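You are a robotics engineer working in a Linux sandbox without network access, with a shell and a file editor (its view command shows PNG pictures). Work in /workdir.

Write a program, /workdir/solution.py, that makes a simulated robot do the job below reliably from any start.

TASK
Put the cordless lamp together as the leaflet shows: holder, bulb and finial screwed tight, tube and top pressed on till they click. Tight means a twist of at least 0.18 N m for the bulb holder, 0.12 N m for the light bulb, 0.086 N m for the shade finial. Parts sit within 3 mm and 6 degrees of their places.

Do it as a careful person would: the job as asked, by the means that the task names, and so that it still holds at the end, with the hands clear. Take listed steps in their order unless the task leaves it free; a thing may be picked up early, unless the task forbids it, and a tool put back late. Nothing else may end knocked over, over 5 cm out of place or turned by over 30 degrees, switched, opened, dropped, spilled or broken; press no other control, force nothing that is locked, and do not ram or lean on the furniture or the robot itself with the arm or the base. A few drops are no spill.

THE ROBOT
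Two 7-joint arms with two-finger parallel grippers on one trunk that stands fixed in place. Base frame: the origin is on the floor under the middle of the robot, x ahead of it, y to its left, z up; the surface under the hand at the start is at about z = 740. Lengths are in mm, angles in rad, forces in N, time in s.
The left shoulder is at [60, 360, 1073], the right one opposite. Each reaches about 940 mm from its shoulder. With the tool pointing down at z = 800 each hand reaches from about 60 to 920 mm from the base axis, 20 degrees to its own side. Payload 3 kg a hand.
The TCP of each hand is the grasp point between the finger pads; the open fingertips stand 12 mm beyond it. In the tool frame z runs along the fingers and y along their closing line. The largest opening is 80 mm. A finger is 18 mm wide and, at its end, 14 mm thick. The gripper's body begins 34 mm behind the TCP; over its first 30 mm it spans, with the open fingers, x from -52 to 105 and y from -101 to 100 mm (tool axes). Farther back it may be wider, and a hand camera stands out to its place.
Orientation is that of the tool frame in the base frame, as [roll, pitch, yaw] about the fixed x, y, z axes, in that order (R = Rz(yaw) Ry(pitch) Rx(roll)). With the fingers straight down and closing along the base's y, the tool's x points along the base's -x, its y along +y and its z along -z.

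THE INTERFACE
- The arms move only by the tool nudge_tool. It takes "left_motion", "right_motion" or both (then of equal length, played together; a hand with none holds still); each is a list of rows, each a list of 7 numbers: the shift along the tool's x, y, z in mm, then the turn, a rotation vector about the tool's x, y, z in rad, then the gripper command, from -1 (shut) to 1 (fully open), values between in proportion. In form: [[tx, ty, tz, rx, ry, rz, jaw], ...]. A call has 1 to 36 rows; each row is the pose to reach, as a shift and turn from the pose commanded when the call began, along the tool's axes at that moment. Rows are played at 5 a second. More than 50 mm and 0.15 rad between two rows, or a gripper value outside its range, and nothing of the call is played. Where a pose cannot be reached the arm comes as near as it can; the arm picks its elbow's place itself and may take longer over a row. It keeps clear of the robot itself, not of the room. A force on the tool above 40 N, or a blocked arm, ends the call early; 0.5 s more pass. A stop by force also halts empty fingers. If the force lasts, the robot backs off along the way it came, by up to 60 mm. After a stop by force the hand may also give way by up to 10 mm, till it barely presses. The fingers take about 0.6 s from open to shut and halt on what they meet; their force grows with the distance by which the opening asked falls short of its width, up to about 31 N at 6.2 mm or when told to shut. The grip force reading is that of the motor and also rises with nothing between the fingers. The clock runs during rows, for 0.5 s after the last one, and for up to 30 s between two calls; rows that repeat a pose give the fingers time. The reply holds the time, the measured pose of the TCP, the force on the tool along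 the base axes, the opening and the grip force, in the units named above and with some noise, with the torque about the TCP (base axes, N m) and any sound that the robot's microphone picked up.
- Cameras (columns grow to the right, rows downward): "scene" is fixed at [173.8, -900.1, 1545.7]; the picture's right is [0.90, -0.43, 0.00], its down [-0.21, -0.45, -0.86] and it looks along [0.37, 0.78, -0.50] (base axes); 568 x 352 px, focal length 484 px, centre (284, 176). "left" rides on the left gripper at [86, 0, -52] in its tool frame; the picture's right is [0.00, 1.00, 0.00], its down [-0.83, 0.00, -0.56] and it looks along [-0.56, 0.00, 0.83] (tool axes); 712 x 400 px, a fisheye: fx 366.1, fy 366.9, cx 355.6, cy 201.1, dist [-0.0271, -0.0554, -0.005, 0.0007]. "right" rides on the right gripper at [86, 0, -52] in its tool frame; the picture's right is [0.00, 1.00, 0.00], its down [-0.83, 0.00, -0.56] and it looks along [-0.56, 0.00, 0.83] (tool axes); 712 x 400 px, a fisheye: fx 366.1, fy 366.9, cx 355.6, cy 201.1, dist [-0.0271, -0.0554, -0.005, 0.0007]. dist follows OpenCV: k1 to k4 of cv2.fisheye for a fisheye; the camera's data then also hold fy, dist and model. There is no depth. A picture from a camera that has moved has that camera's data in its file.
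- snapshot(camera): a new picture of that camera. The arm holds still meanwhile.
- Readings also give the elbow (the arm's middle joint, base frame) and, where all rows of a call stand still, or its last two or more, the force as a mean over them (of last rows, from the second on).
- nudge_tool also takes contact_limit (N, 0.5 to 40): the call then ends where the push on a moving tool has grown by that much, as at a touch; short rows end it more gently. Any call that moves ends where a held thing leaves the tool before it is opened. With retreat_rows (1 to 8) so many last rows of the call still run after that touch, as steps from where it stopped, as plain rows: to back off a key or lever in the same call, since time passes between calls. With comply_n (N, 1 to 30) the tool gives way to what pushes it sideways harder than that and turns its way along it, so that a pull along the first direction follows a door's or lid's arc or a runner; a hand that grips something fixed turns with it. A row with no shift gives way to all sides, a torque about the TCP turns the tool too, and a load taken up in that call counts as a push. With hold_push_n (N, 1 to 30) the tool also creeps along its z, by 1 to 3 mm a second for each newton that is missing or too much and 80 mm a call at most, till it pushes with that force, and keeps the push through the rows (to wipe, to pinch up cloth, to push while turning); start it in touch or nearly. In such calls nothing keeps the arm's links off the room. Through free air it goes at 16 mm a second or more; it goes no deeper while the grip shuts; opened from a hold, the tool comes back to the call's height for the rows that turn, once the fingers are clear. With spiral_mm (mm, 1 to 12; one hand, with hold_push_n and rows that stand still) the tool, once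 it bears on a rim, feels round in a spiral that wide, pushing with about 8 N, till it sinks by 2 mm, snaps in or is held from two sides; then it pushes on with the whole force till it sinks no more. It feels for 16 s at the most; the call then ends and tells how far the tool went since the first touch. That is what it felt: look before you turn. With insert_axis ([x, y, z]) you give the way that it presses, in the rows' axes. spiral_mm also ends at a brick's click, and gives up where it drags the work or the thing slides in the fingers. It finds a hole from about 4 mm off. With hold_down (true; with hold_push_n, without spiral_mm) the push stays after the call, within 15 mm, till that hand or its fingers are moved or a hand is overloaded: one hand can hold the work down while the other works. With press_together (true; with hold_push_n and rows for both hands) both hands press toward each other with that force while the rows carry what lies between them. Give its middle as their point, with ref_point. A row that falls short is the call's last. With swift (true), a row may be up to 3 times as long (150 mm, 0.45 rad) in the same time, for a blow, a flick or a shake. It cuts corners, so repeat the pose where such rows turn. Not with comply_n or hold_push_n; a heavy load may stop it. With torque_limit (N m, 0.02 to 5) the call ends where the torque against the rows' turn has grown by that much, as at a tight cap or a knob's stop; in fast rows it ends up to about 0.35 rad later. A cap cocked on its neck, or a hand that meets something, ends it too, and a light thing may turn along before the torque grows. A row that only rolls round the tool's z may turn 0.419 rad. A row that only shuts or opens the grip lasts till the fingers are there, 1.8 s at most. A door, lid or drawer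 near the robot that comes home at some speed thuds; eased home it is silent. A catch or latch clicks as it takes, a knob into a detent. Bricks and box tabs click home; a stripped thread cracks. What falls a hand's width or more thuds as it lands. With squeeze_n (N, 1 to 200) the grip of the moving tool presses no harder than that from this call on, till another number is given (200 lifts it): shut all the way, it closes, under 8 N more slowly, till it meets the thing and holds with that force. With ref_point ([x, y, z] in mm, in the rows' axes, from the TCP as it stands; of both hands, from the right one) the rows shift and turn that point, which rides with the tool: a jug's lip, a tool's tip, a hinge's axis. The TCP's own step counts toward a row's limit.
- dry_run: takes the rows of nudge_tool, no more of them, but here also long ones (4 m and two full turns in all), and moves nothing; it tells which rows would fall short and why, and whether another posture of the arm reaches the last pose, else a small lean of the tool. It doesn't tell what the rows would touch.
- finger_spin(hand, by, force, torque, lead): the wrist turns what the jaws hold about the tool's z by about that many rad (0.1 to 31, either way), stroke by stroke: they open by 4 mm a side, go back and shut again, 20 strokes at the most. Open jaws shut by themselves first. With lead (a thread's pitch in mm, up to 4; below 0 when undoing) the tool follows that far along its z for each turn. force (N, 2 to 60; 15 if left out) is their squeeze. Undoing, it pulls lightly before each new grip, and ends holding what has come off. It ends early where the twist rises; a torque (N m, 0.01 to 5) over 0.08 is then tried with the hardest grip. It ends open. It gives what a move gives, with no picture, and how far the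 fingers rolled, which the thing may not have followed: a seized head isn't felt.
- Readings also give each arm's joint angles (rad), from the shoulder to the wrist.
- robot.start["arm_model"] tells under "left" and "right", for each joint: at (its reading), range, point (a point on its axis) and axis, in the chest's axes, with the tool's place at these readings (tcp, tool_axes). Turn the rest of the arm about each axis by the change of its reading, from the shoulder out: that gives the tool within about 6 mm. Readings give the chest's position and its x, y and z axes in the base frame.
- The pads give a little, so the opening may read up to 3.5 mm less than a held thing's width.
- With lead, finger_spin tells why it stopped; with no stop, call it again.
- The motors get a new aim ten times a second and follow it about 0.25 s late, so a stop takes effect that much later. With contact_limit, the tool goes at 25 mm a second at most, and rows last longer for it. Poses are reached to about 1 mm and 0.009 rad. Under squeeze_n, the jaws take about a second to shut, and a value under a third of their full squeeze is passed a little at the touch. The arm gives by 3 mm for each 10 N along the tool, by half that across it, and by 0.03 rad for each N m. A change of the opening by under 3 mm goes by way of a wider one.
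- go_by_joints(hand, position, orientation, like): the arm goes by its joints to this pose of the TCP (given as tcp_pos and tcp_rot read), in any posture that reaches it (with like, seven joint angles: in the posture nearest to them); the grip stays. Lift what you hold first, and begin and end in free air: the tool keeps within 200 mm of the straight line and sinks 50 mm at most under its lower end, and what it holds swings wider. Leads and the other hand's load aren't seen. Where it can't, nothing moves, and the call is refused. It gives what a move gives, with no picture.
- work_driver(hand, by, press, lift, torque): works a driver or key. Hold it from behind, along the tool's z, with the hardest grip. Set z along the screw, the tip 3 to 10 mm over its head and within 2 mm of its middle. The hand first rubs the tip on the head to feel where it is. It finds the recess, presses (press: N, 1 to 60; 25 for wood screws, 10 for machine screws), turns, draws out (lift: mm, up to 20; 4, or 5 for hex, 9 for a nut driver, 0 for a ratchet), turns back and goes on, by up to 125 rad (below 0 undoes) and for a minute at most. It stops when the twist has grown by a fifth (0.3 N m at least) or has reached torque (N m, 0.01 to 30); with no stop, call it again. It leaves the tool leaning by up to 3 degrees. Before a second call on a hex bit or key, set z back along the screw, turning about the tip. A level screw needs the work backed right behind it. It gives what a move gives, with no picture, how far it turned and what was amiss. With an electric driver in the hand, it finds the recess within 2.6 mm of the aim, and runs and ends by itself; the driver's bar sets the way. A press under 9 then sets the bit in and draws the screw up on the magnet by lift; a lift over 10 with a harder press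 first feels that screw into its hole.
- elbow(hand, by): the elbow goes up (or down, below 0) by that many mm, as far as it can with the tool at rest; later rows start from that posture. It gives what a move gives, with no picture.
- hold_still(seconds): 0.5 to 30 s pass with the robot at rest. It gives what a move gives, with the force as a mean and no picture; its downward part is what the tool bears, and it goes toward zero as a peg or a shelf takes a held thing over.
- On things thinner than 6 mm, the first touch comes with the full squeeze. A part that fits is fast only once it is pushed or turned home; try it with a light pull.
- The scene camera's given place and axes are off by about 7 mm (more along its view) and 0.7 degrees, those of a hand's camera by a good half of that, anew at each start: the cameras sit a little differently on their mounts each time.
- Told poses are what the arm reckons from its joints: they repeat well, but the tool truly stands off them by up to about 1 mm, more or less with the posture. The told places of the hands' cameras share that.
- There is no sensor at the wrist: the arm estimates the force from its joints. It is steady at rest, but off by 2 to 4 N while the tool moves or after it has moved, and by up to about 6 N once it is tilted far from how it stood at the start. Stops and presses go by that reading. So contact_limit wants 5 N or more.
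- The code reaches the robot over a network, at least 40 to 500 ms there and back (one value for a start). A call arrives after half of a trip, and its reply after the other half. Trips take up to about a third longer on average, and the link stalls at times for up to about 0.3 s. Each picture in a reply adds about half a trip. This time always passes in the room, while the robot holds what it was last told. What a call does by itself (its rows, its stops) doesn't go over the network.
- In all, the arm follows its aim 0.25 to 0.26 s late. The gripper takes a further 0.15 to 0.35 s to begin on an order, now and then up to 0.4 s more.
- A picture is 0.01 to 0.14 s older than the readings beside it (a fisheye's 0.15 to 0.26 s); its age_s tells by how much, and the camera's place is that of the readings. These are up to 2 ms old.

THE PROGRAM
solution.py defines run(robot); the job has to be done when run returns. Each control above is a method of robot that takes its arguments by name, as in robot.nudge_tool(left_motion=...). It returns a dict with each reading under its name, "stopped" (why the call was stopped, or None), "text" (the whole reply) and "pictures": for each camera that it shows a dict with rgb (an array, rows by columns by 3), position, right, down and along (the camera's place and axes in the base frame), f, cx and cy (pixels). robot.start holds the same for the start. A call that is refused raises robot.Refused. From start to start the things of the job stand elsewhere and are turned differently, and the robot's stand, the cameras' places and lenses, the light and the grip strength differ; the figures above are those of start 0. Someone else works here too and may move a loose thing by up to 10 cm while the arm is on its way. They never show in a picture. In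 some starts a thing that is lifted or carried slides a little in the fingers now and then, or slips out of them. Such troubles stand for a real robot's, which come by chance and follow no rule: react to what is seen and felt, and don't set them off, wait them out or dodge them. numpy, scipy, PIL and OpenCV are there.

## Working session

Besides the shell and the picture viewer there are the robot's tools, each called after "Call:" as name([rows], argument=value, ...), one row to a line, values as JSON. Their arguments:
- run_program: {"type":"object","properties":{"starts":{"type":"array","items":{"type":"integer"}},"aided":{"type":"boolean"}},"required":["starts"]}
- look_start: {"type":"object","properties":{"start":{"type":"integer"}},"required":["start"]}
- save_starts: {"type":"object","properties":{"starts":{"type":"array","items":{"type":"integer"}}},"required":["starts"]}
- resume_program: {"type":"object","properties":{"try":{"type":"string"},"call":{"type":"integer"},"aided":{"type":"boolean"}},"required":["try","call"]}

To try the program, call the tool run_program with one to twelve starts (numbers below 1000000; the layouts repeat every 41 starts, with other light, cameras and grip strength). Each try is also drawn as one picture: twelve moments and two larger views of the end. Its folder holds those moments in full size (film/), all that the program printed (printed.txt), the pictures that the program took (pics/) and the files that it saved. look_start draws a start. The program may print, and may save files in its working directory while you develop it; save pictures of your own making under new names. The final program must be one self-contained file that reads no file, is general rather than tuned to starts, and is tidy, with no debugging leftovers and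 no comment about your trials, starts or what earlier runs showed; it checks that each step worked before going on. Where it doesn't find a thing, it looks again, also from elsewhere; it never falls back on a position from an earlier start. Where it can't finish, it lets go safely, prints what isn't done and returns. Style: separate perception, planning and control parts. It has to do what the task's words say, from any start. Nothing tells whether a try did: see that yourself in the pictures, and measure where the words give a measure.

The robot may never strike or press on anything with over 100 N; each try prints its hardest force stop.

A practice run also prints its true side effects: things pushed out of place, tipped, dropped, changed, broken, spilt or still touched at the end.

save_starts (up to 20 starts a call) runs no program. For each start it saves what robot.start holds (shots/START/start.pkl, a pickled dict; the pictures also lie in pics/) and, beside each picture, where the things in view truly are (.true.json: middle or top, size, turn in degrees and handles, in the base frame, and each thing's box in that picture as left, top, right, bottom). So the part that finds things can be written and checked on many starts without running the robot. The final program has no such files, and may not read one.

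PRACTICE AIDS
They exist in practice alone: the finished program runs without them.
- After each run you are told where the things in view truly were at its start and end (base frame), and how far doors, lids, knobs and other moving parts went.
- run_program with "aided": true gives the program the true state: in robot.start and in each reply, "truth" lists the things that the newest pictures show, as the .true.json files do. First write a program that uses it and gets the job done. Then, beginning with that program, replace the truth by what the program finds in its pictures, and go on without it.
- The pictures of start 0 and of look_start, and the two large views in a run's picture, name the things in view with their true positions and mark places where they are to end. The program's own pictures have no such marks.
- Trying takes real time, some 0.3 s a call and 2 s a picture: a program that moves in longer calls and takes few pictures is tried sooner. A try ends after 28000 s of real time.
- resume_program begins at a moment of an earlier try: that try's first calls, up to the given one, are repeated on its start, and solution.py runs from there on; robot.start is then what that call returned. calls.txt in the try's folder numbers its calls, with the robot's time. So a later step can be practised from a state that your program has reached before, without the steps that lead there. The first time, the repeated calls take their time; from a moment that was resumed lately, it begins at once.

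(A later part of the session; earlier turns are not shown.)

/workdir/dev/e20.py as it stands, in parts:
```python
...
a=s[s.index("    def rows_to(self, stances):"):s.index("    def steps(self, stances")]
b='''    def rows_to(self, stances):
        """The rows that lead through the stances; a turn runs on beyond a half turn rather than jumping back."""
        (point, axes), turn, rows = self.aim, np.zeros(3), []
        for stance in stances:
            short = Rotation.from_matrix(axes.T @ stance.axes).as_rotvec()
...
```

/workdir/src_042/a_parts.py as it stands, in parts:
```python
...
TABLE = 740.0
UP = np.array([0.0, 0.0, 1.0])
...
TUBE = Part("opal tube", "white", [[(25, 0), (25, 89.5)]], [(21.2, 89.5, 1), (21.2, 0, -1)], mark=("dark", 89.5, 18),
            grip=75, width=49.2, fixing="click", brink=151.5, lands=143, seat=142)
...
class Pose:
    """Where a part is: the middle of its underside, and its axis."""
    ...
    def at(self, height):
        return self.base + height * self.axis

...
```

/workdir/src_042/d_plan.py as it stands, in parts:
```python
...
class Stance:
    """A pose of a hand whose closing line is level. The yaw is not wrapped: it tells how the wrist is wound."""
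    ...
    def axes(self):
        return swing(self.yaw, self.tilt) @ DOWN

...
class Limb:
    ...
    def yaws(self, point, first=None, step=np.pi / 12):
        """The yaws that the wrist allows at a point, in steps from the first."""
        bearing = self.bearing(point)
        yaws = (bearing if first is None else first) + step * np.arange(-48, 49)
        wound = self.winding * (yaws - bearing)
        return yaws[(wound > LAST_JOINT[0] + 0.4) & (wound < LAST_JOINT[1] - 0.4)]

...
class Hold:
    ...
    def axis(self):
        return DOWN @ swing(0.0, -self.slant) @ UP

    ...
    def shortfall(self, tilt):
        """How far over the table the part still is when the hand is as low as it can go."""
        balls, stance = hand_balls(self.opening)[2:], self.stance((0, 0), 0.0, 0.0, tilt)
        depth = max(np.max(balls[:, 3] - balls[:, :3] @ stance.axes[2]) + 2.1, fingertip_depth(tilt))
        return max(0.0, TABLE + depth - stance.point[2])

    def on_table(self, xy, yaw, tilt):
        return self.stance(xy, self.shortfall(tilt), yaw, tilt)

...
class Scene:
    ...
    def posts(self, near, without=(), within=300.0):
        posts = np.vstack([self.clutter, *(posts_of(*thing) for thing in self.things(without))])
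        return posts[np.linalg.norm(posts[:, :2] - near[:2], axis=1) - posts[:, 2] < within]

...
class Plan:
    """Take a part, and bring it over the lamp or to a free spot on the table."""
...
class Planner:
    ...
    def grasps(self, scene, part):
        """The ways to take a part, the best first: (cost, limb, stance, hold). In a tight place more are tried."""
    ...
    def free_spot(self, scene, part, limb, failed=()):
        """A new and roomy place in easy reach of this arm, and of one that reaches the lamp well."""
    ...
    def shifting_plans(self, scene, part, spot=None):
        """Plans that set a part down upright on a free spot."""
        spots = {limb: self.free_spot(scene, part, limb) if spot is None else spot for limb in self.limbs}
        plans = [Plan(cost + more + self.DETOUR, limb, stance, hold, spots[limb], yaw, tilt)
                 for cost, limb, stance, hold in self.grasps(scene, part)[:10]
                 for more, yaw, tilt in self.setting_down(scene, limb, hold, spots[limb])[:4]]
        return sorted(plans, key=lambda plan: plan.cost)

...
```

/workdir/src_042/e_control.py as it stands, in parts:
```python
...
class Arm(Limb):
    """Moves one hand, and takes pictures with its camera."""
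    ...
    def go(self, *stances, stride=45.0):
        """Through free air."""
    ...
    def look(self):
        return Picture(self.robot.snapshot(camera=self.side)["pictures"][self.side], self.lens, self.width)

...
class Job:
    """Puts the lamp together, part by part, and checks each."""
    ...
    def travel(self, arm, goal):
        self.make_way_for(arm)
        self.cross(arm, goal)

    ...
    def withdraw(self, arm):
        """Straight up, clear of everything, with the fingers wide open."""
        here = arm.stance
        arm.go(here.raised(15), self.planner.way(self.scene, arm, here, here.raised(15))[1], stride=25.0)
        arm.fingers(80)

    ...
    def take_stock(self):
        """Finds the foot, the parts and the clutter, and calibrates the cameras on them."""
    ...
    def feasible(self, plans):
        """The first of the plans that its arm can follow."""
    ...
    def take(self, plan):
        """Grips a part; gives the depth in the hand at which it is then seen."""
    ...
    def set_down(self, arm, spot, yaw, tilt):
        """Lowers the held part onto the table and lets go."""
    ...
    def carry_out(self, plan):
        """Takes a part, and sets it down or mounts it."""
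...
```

View /workdir/view/a.png

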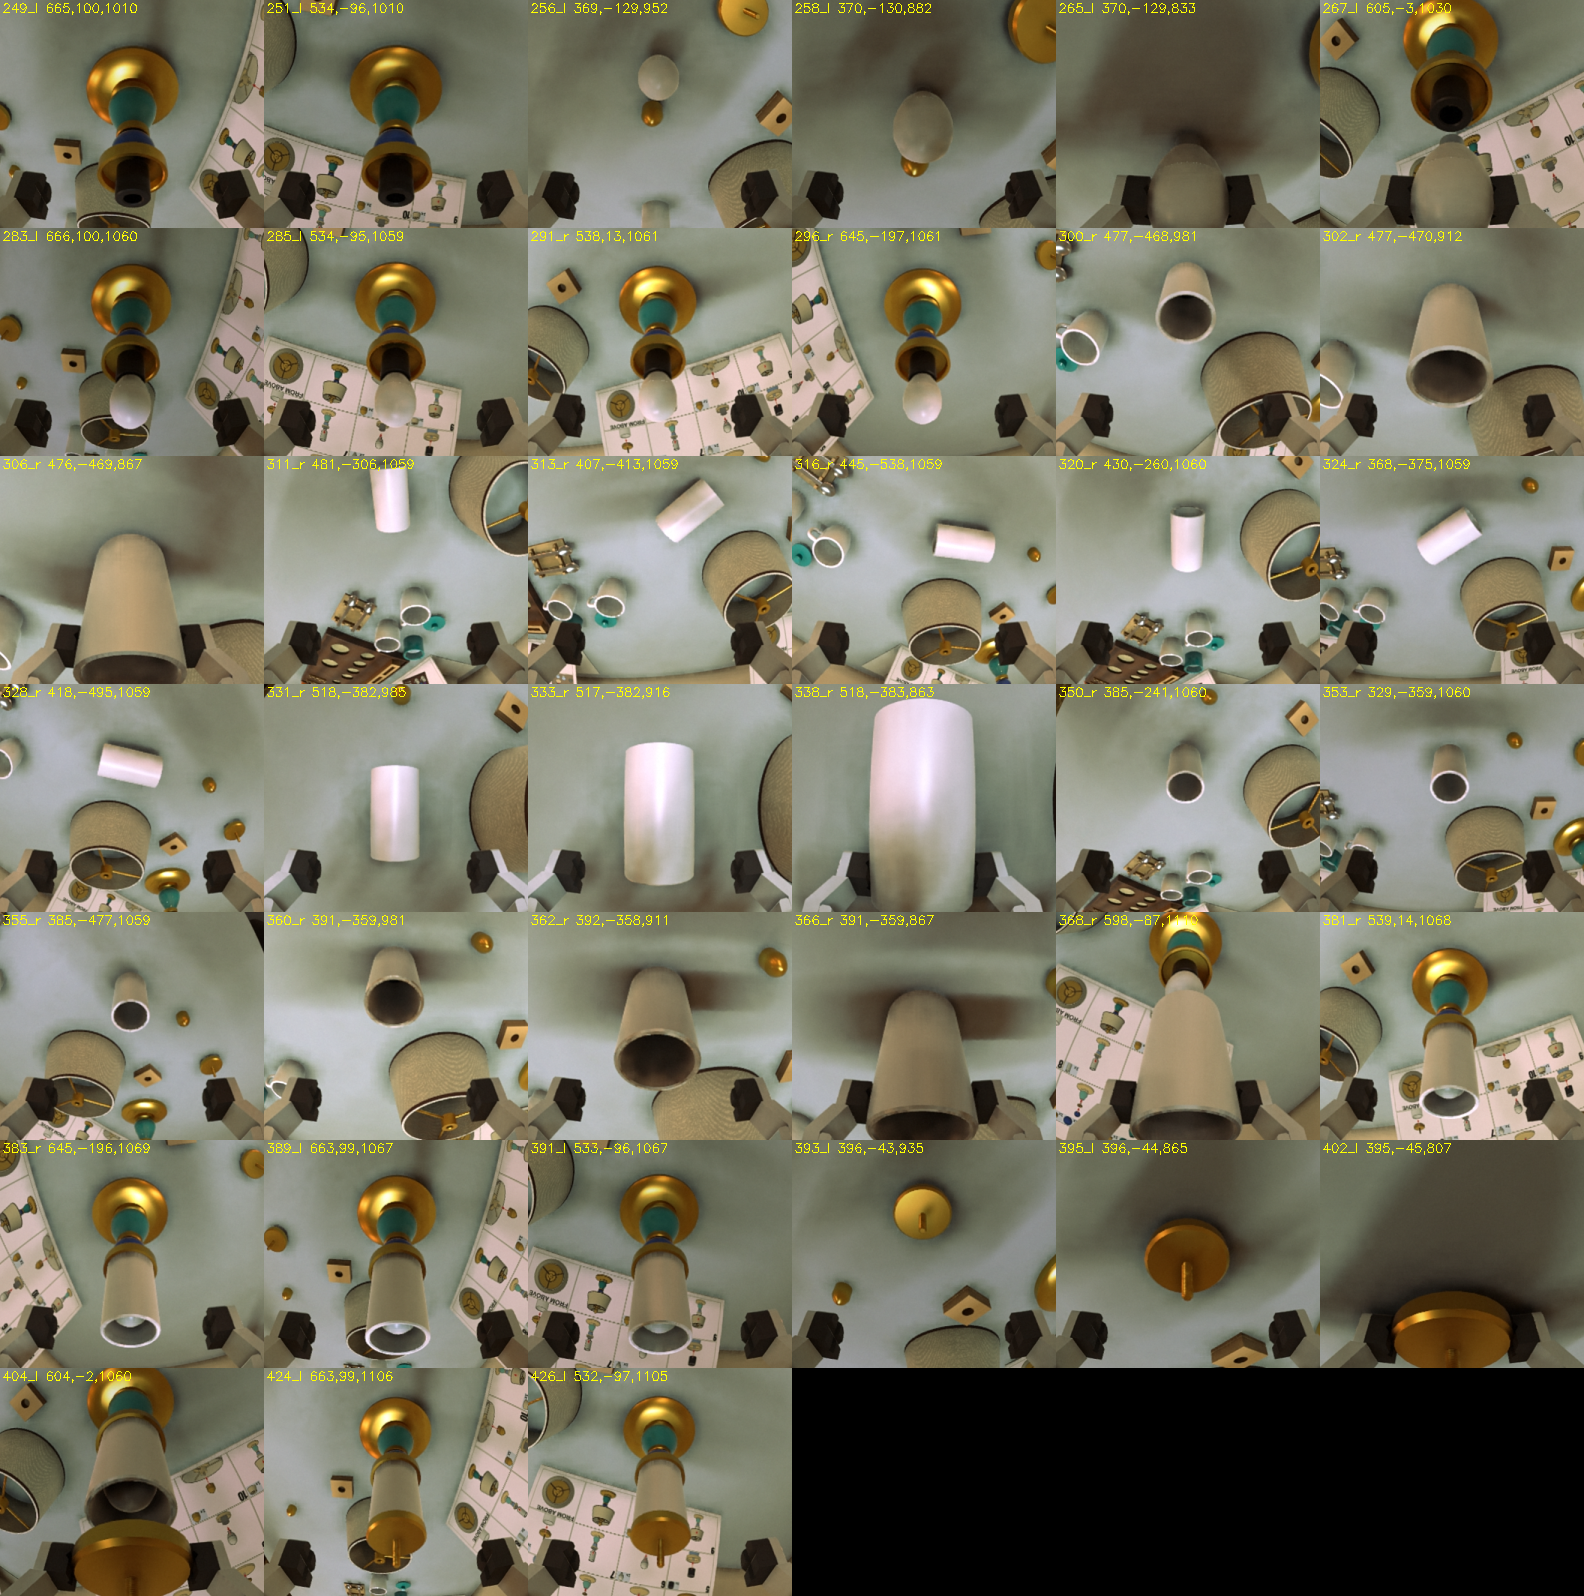

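```bash
cd /workdir; python3 - <<'E'
import glob,json,cv2,numpy as np
def c(n,x,y,w=200,h=150,g=0.7):
    f=glob.glob('runs/043_start1011/pics/%d_*.png'%n)[0]; im=cv2.imread(f)[y:y+h,x:x+w]
    im=(255*(im/255.)**g).astype('u1'); im=cv2.resize(im,(480,360),interpolation=cv2.INTER_CUBIC); cv2.putText(im,str(n),(2,16),0,0.6,(0,255,255),1); return im
rows=[[c(300,270,90,160,120),c(302,252,190),c(306,250,250)],[c(360,270,100,160,120),c(362,255,190),c(366,250,250)],[c(333,256,90),c(333,256,220),c(391,270,280,160,120)]]
cv2.imwrite('view/a.png',np.vstack([np.hstack(r) for r in rows]))
E
grep -l "opal tube.*lean [1-9]" runs/*/out.txt | head -20
```

```text
runs/021_start14/out.txt
runs/021_start8/out.txt
runs/022_start2/out.txt
```

View /workdir/view/a.png

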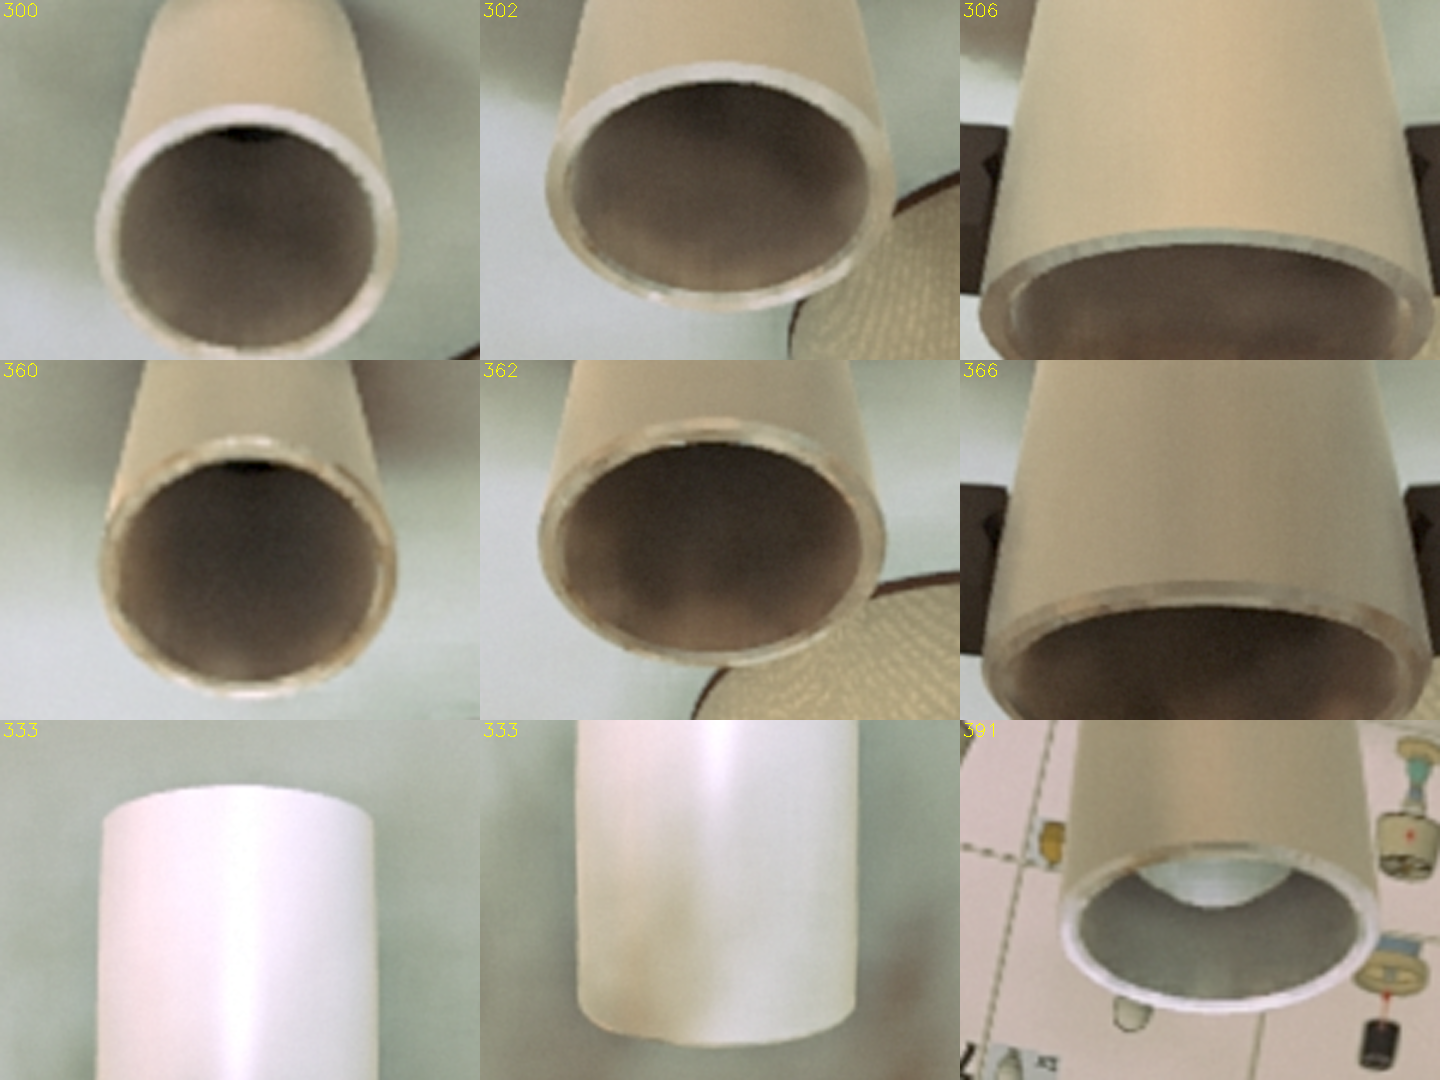

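```bash
cd /workdir; cp solution.py dev/solution_043.py; cat dev/exp_fall.py | head -60; cat dev/build.py; cat dev/data.py
```

```text
def _topple(job,part,tilt,height):
    sc=job.scene
    plan=job.feasible(job.planner.shifting_plans(sc,part)); arm=plan.limb
    if tilt>1.5:
        g=[g for g in job.planner.grasps(sc,part) if g[1] is arm and g[2].tilt<-0.25 or g[2].tilt>0.6][0]
        plan=replace(plan,limb=g[1],grasp=g[2],hold=g[3]); arm=g[1]; plan.spot=job.planner.free_spot(sc,part,arm); tilt=np.copysign(tilt,-g[2].tilt)+g[2].tilt; ts=(tilt,)
    else: ts=(tilt,-tilt)
    job.take(plan); hold=arm.hold
    spot=plan.spot.copy(); posts=sc.posts(spot,without=(part,))
    st=min((hold.stance(spot,height,y,t) for y in arm.yaws(spot) for t in ts),key=lambda s:arm.cost(s,80.0,posts)+3*_RS.rand())
    job.travel(arm,st); arm.fingers(80); robot=arm.robot; robot.hold_still(seconds=1.5)
    job.withdraw(arm); _p('DROPPED',part.name,'at',spot)
    job.search(part,spot)
    _p('LIES',part.name,_s(sc.loose.get(part)),_t(part))
def _right(job,part):
    sc=job.scene
    for k in range(6):
        if part not in sc.loose: job.search(part); continue
        if sc.loose[part].lean==0: break
        try:
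            other=job.planner.in_the_way(sc,part)
            plan=other and job.feasible(job.planner.shifting_plans(sc,other))
            plan=plan or job.feasible(job.planner.plans(sc,part))
            if not plan: _p('NOPLAN'); break
            job.carry_out(plan)
        except Setback as e: _p('SETBACK',e)
    if part in sc.loose: job.search(part,sc.loose[part].at(part.middle)[:2])
    _p('RIGHTED',part.name,k,_s(sc.loose.get(part)),_t(part))
def _run(robot):
    global _RS
    _RS=np.random.RandomState(int(robot.start['left_tcp_pos'][0]))
    job=Job(robot); job.take_stock()
    for part,tilt in _FALL[int(__import__('os').getcwd().split('start')[-1])%len(_FALL)]:
        try:
            _topple(job,part,np.radians(tilt),_RS.uniform(35,60)); _right(job,part)
        except (Setback,Stuck,IndexError,AttributeError) as e: _p('FAILED',e); job.let_go()
_FALL=[((TUBE,50),(SEAT,100),(HOLDER,100),(RING,92)),((TOP,100),(DISH,100),(BEAD,70),(VASE,45),(BULB,30))]
import sys,glob
src=''.join(open(f).read() for f in sorted(glob.glob('/workdir/src/[a-z]_*.py')))
for extra in sys.argv[1:]: src+=open('/workdir/dev/%s.py'%extra).read()
compile(src,'solution.py','exec'); open('/workdir/solution.py','w').write(src); print(len(src.split('\n')),'lines')
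import pickle,glob,numpy as np,functools
RUNS=sorted(glob.glob('/workdir/runs/011_start*'))+sorted(glob.glob('/workdir/runs/012_start*'))
def load(r): return pickle.load(open(r+'/log.pkl','rb'))
def truth_of(pics):
    T={}
    for p in pics:
        for t in p.get('truth') or []: T.setdefault(t['name'],t)
    return T
```

```bash
cd /workdir; cat > dev/exp_tube.py <<'E'

_AX=[UP.copy()]
_look=Arm.look
def _lk(self):
    p=_look(self); sc=_JOB[0].scene; q=sc.loose.get(TUBE)
    _LOG[-1].update(tint=self.lens.tint.copy(),axis=_AX[0].copy(),pose=q and (q.base.copy(),q.axis.copy()),phase=_AX[-1] if len(_AX)>1 else '',
                    hold=self.hold and (self.hold.base.copy(),self.hold.axis.copy()))
    return p
Arm.look=_lk
def _lay(job,rs):
    sc=job.scene; pl=job.planner; plans=[]
    for cost,limb,stance,hold in pl.grasps(sc,TUBE):
        if abs(stance.tilt)>0.6:
            spot=pl.free_spot(sc,TUBE,limb); tilt=hold.slant-np.copysign(np.pi/2,hold.slant); posts=sc.posts(spot,without=(TUBE,))
            for yaw in limb.yaws(spot,step=np.pi/6):
                c=limb.cost(hold.on_table(spot,yaw,tilt),hold.opening,posts)+hold.shortfall(tilt)
                if c<np.inf: plans.append(Plan(cost+c+2*rs.rand(),limb,stance,hold,spot,yaw,tilt))
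    plan=job.feasible(sorted(plans,key=lambda p:p.cost))
    job.take(plan); hold=plan.limb.hold
    _AX[0]=hold.on_table(plan.spot,plan.yaw,plan.tilt).axes@hold.axis
    job.set_down(plan.limb,plan.spot,plan.yaw,plan.tilt)
    _p('LAID',_AX[0],_s(sc.loose.get(TUBE)),_t(TUBE))
def _sides(job):
    sc=job.scene; pose=sc.loose[TUBE]; mid=pose.at(TUBE.middle); posts=sc.posts(mid,without=(TUBE,))
    def views(arm,yaw):
        return [Stance(np.r_[pose.at(h)[:2],TABLE+72],yaw) for h in (0,TUBE.middle,TUBE.height)]
    c,arm,yaw=min(((sum(a.cost(s,80.,posts) for s in views(a,y)),a,y) for a in job.arms for y in a.yaws(mid,pose.heading+np.pi/2,np.pi)),key=lambda o:o[0],default=(np.inf,0,0))
    if c<np.inf:
        vs=views(arm,yaw); job.travel(arm,vs[0])
        for v in vs: arm.go(v); arm.look()
        job.withdraw(arm)
def _run(robot):
    rs=np.random.RandomState(int(robot.start['right_tcp_pos'][0]))
    job=Job(robot); job.take_stock(); sc=job.scene
    _AX.append('lay'); _lay(job,rs)
    _AX.append('side'); _sides(job)
    pose=sc.loose[TUBE]
    if pose.axis@_AX[0]>0: sc.loose[TUBE]=Pose(pose.at(TUBE.height),-pose.axis)
    _AX.append('right'); job.carry_out(job.feasible(job.planner.shifting_plans(sc,TUBE)))
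    _AX[0]=-UP; _p('STOOD',_s(sc.loose.get(TUBE)),_t(TUBE))
    _AX.append('down')
    for k in range(2):
        plans=job.planner.shifting_plans(sc,TUBE)
        if k: 
            g=plans[0]; plans=[replace(g,grasp=replace(g.grasp,yaw=g.grasp.yaw-g.limb.winding*1.3))]+plans
            if g.limb.cost(plans[0].grasp,74.,sc.posts(g.grasp.point,without=(TUBE,)))>5: plans=plans[1:]
        job.carry_out(job.feasible(plans))
E
python3 dev/build.py hooks exp_tube
```

```text
1998 lines
```

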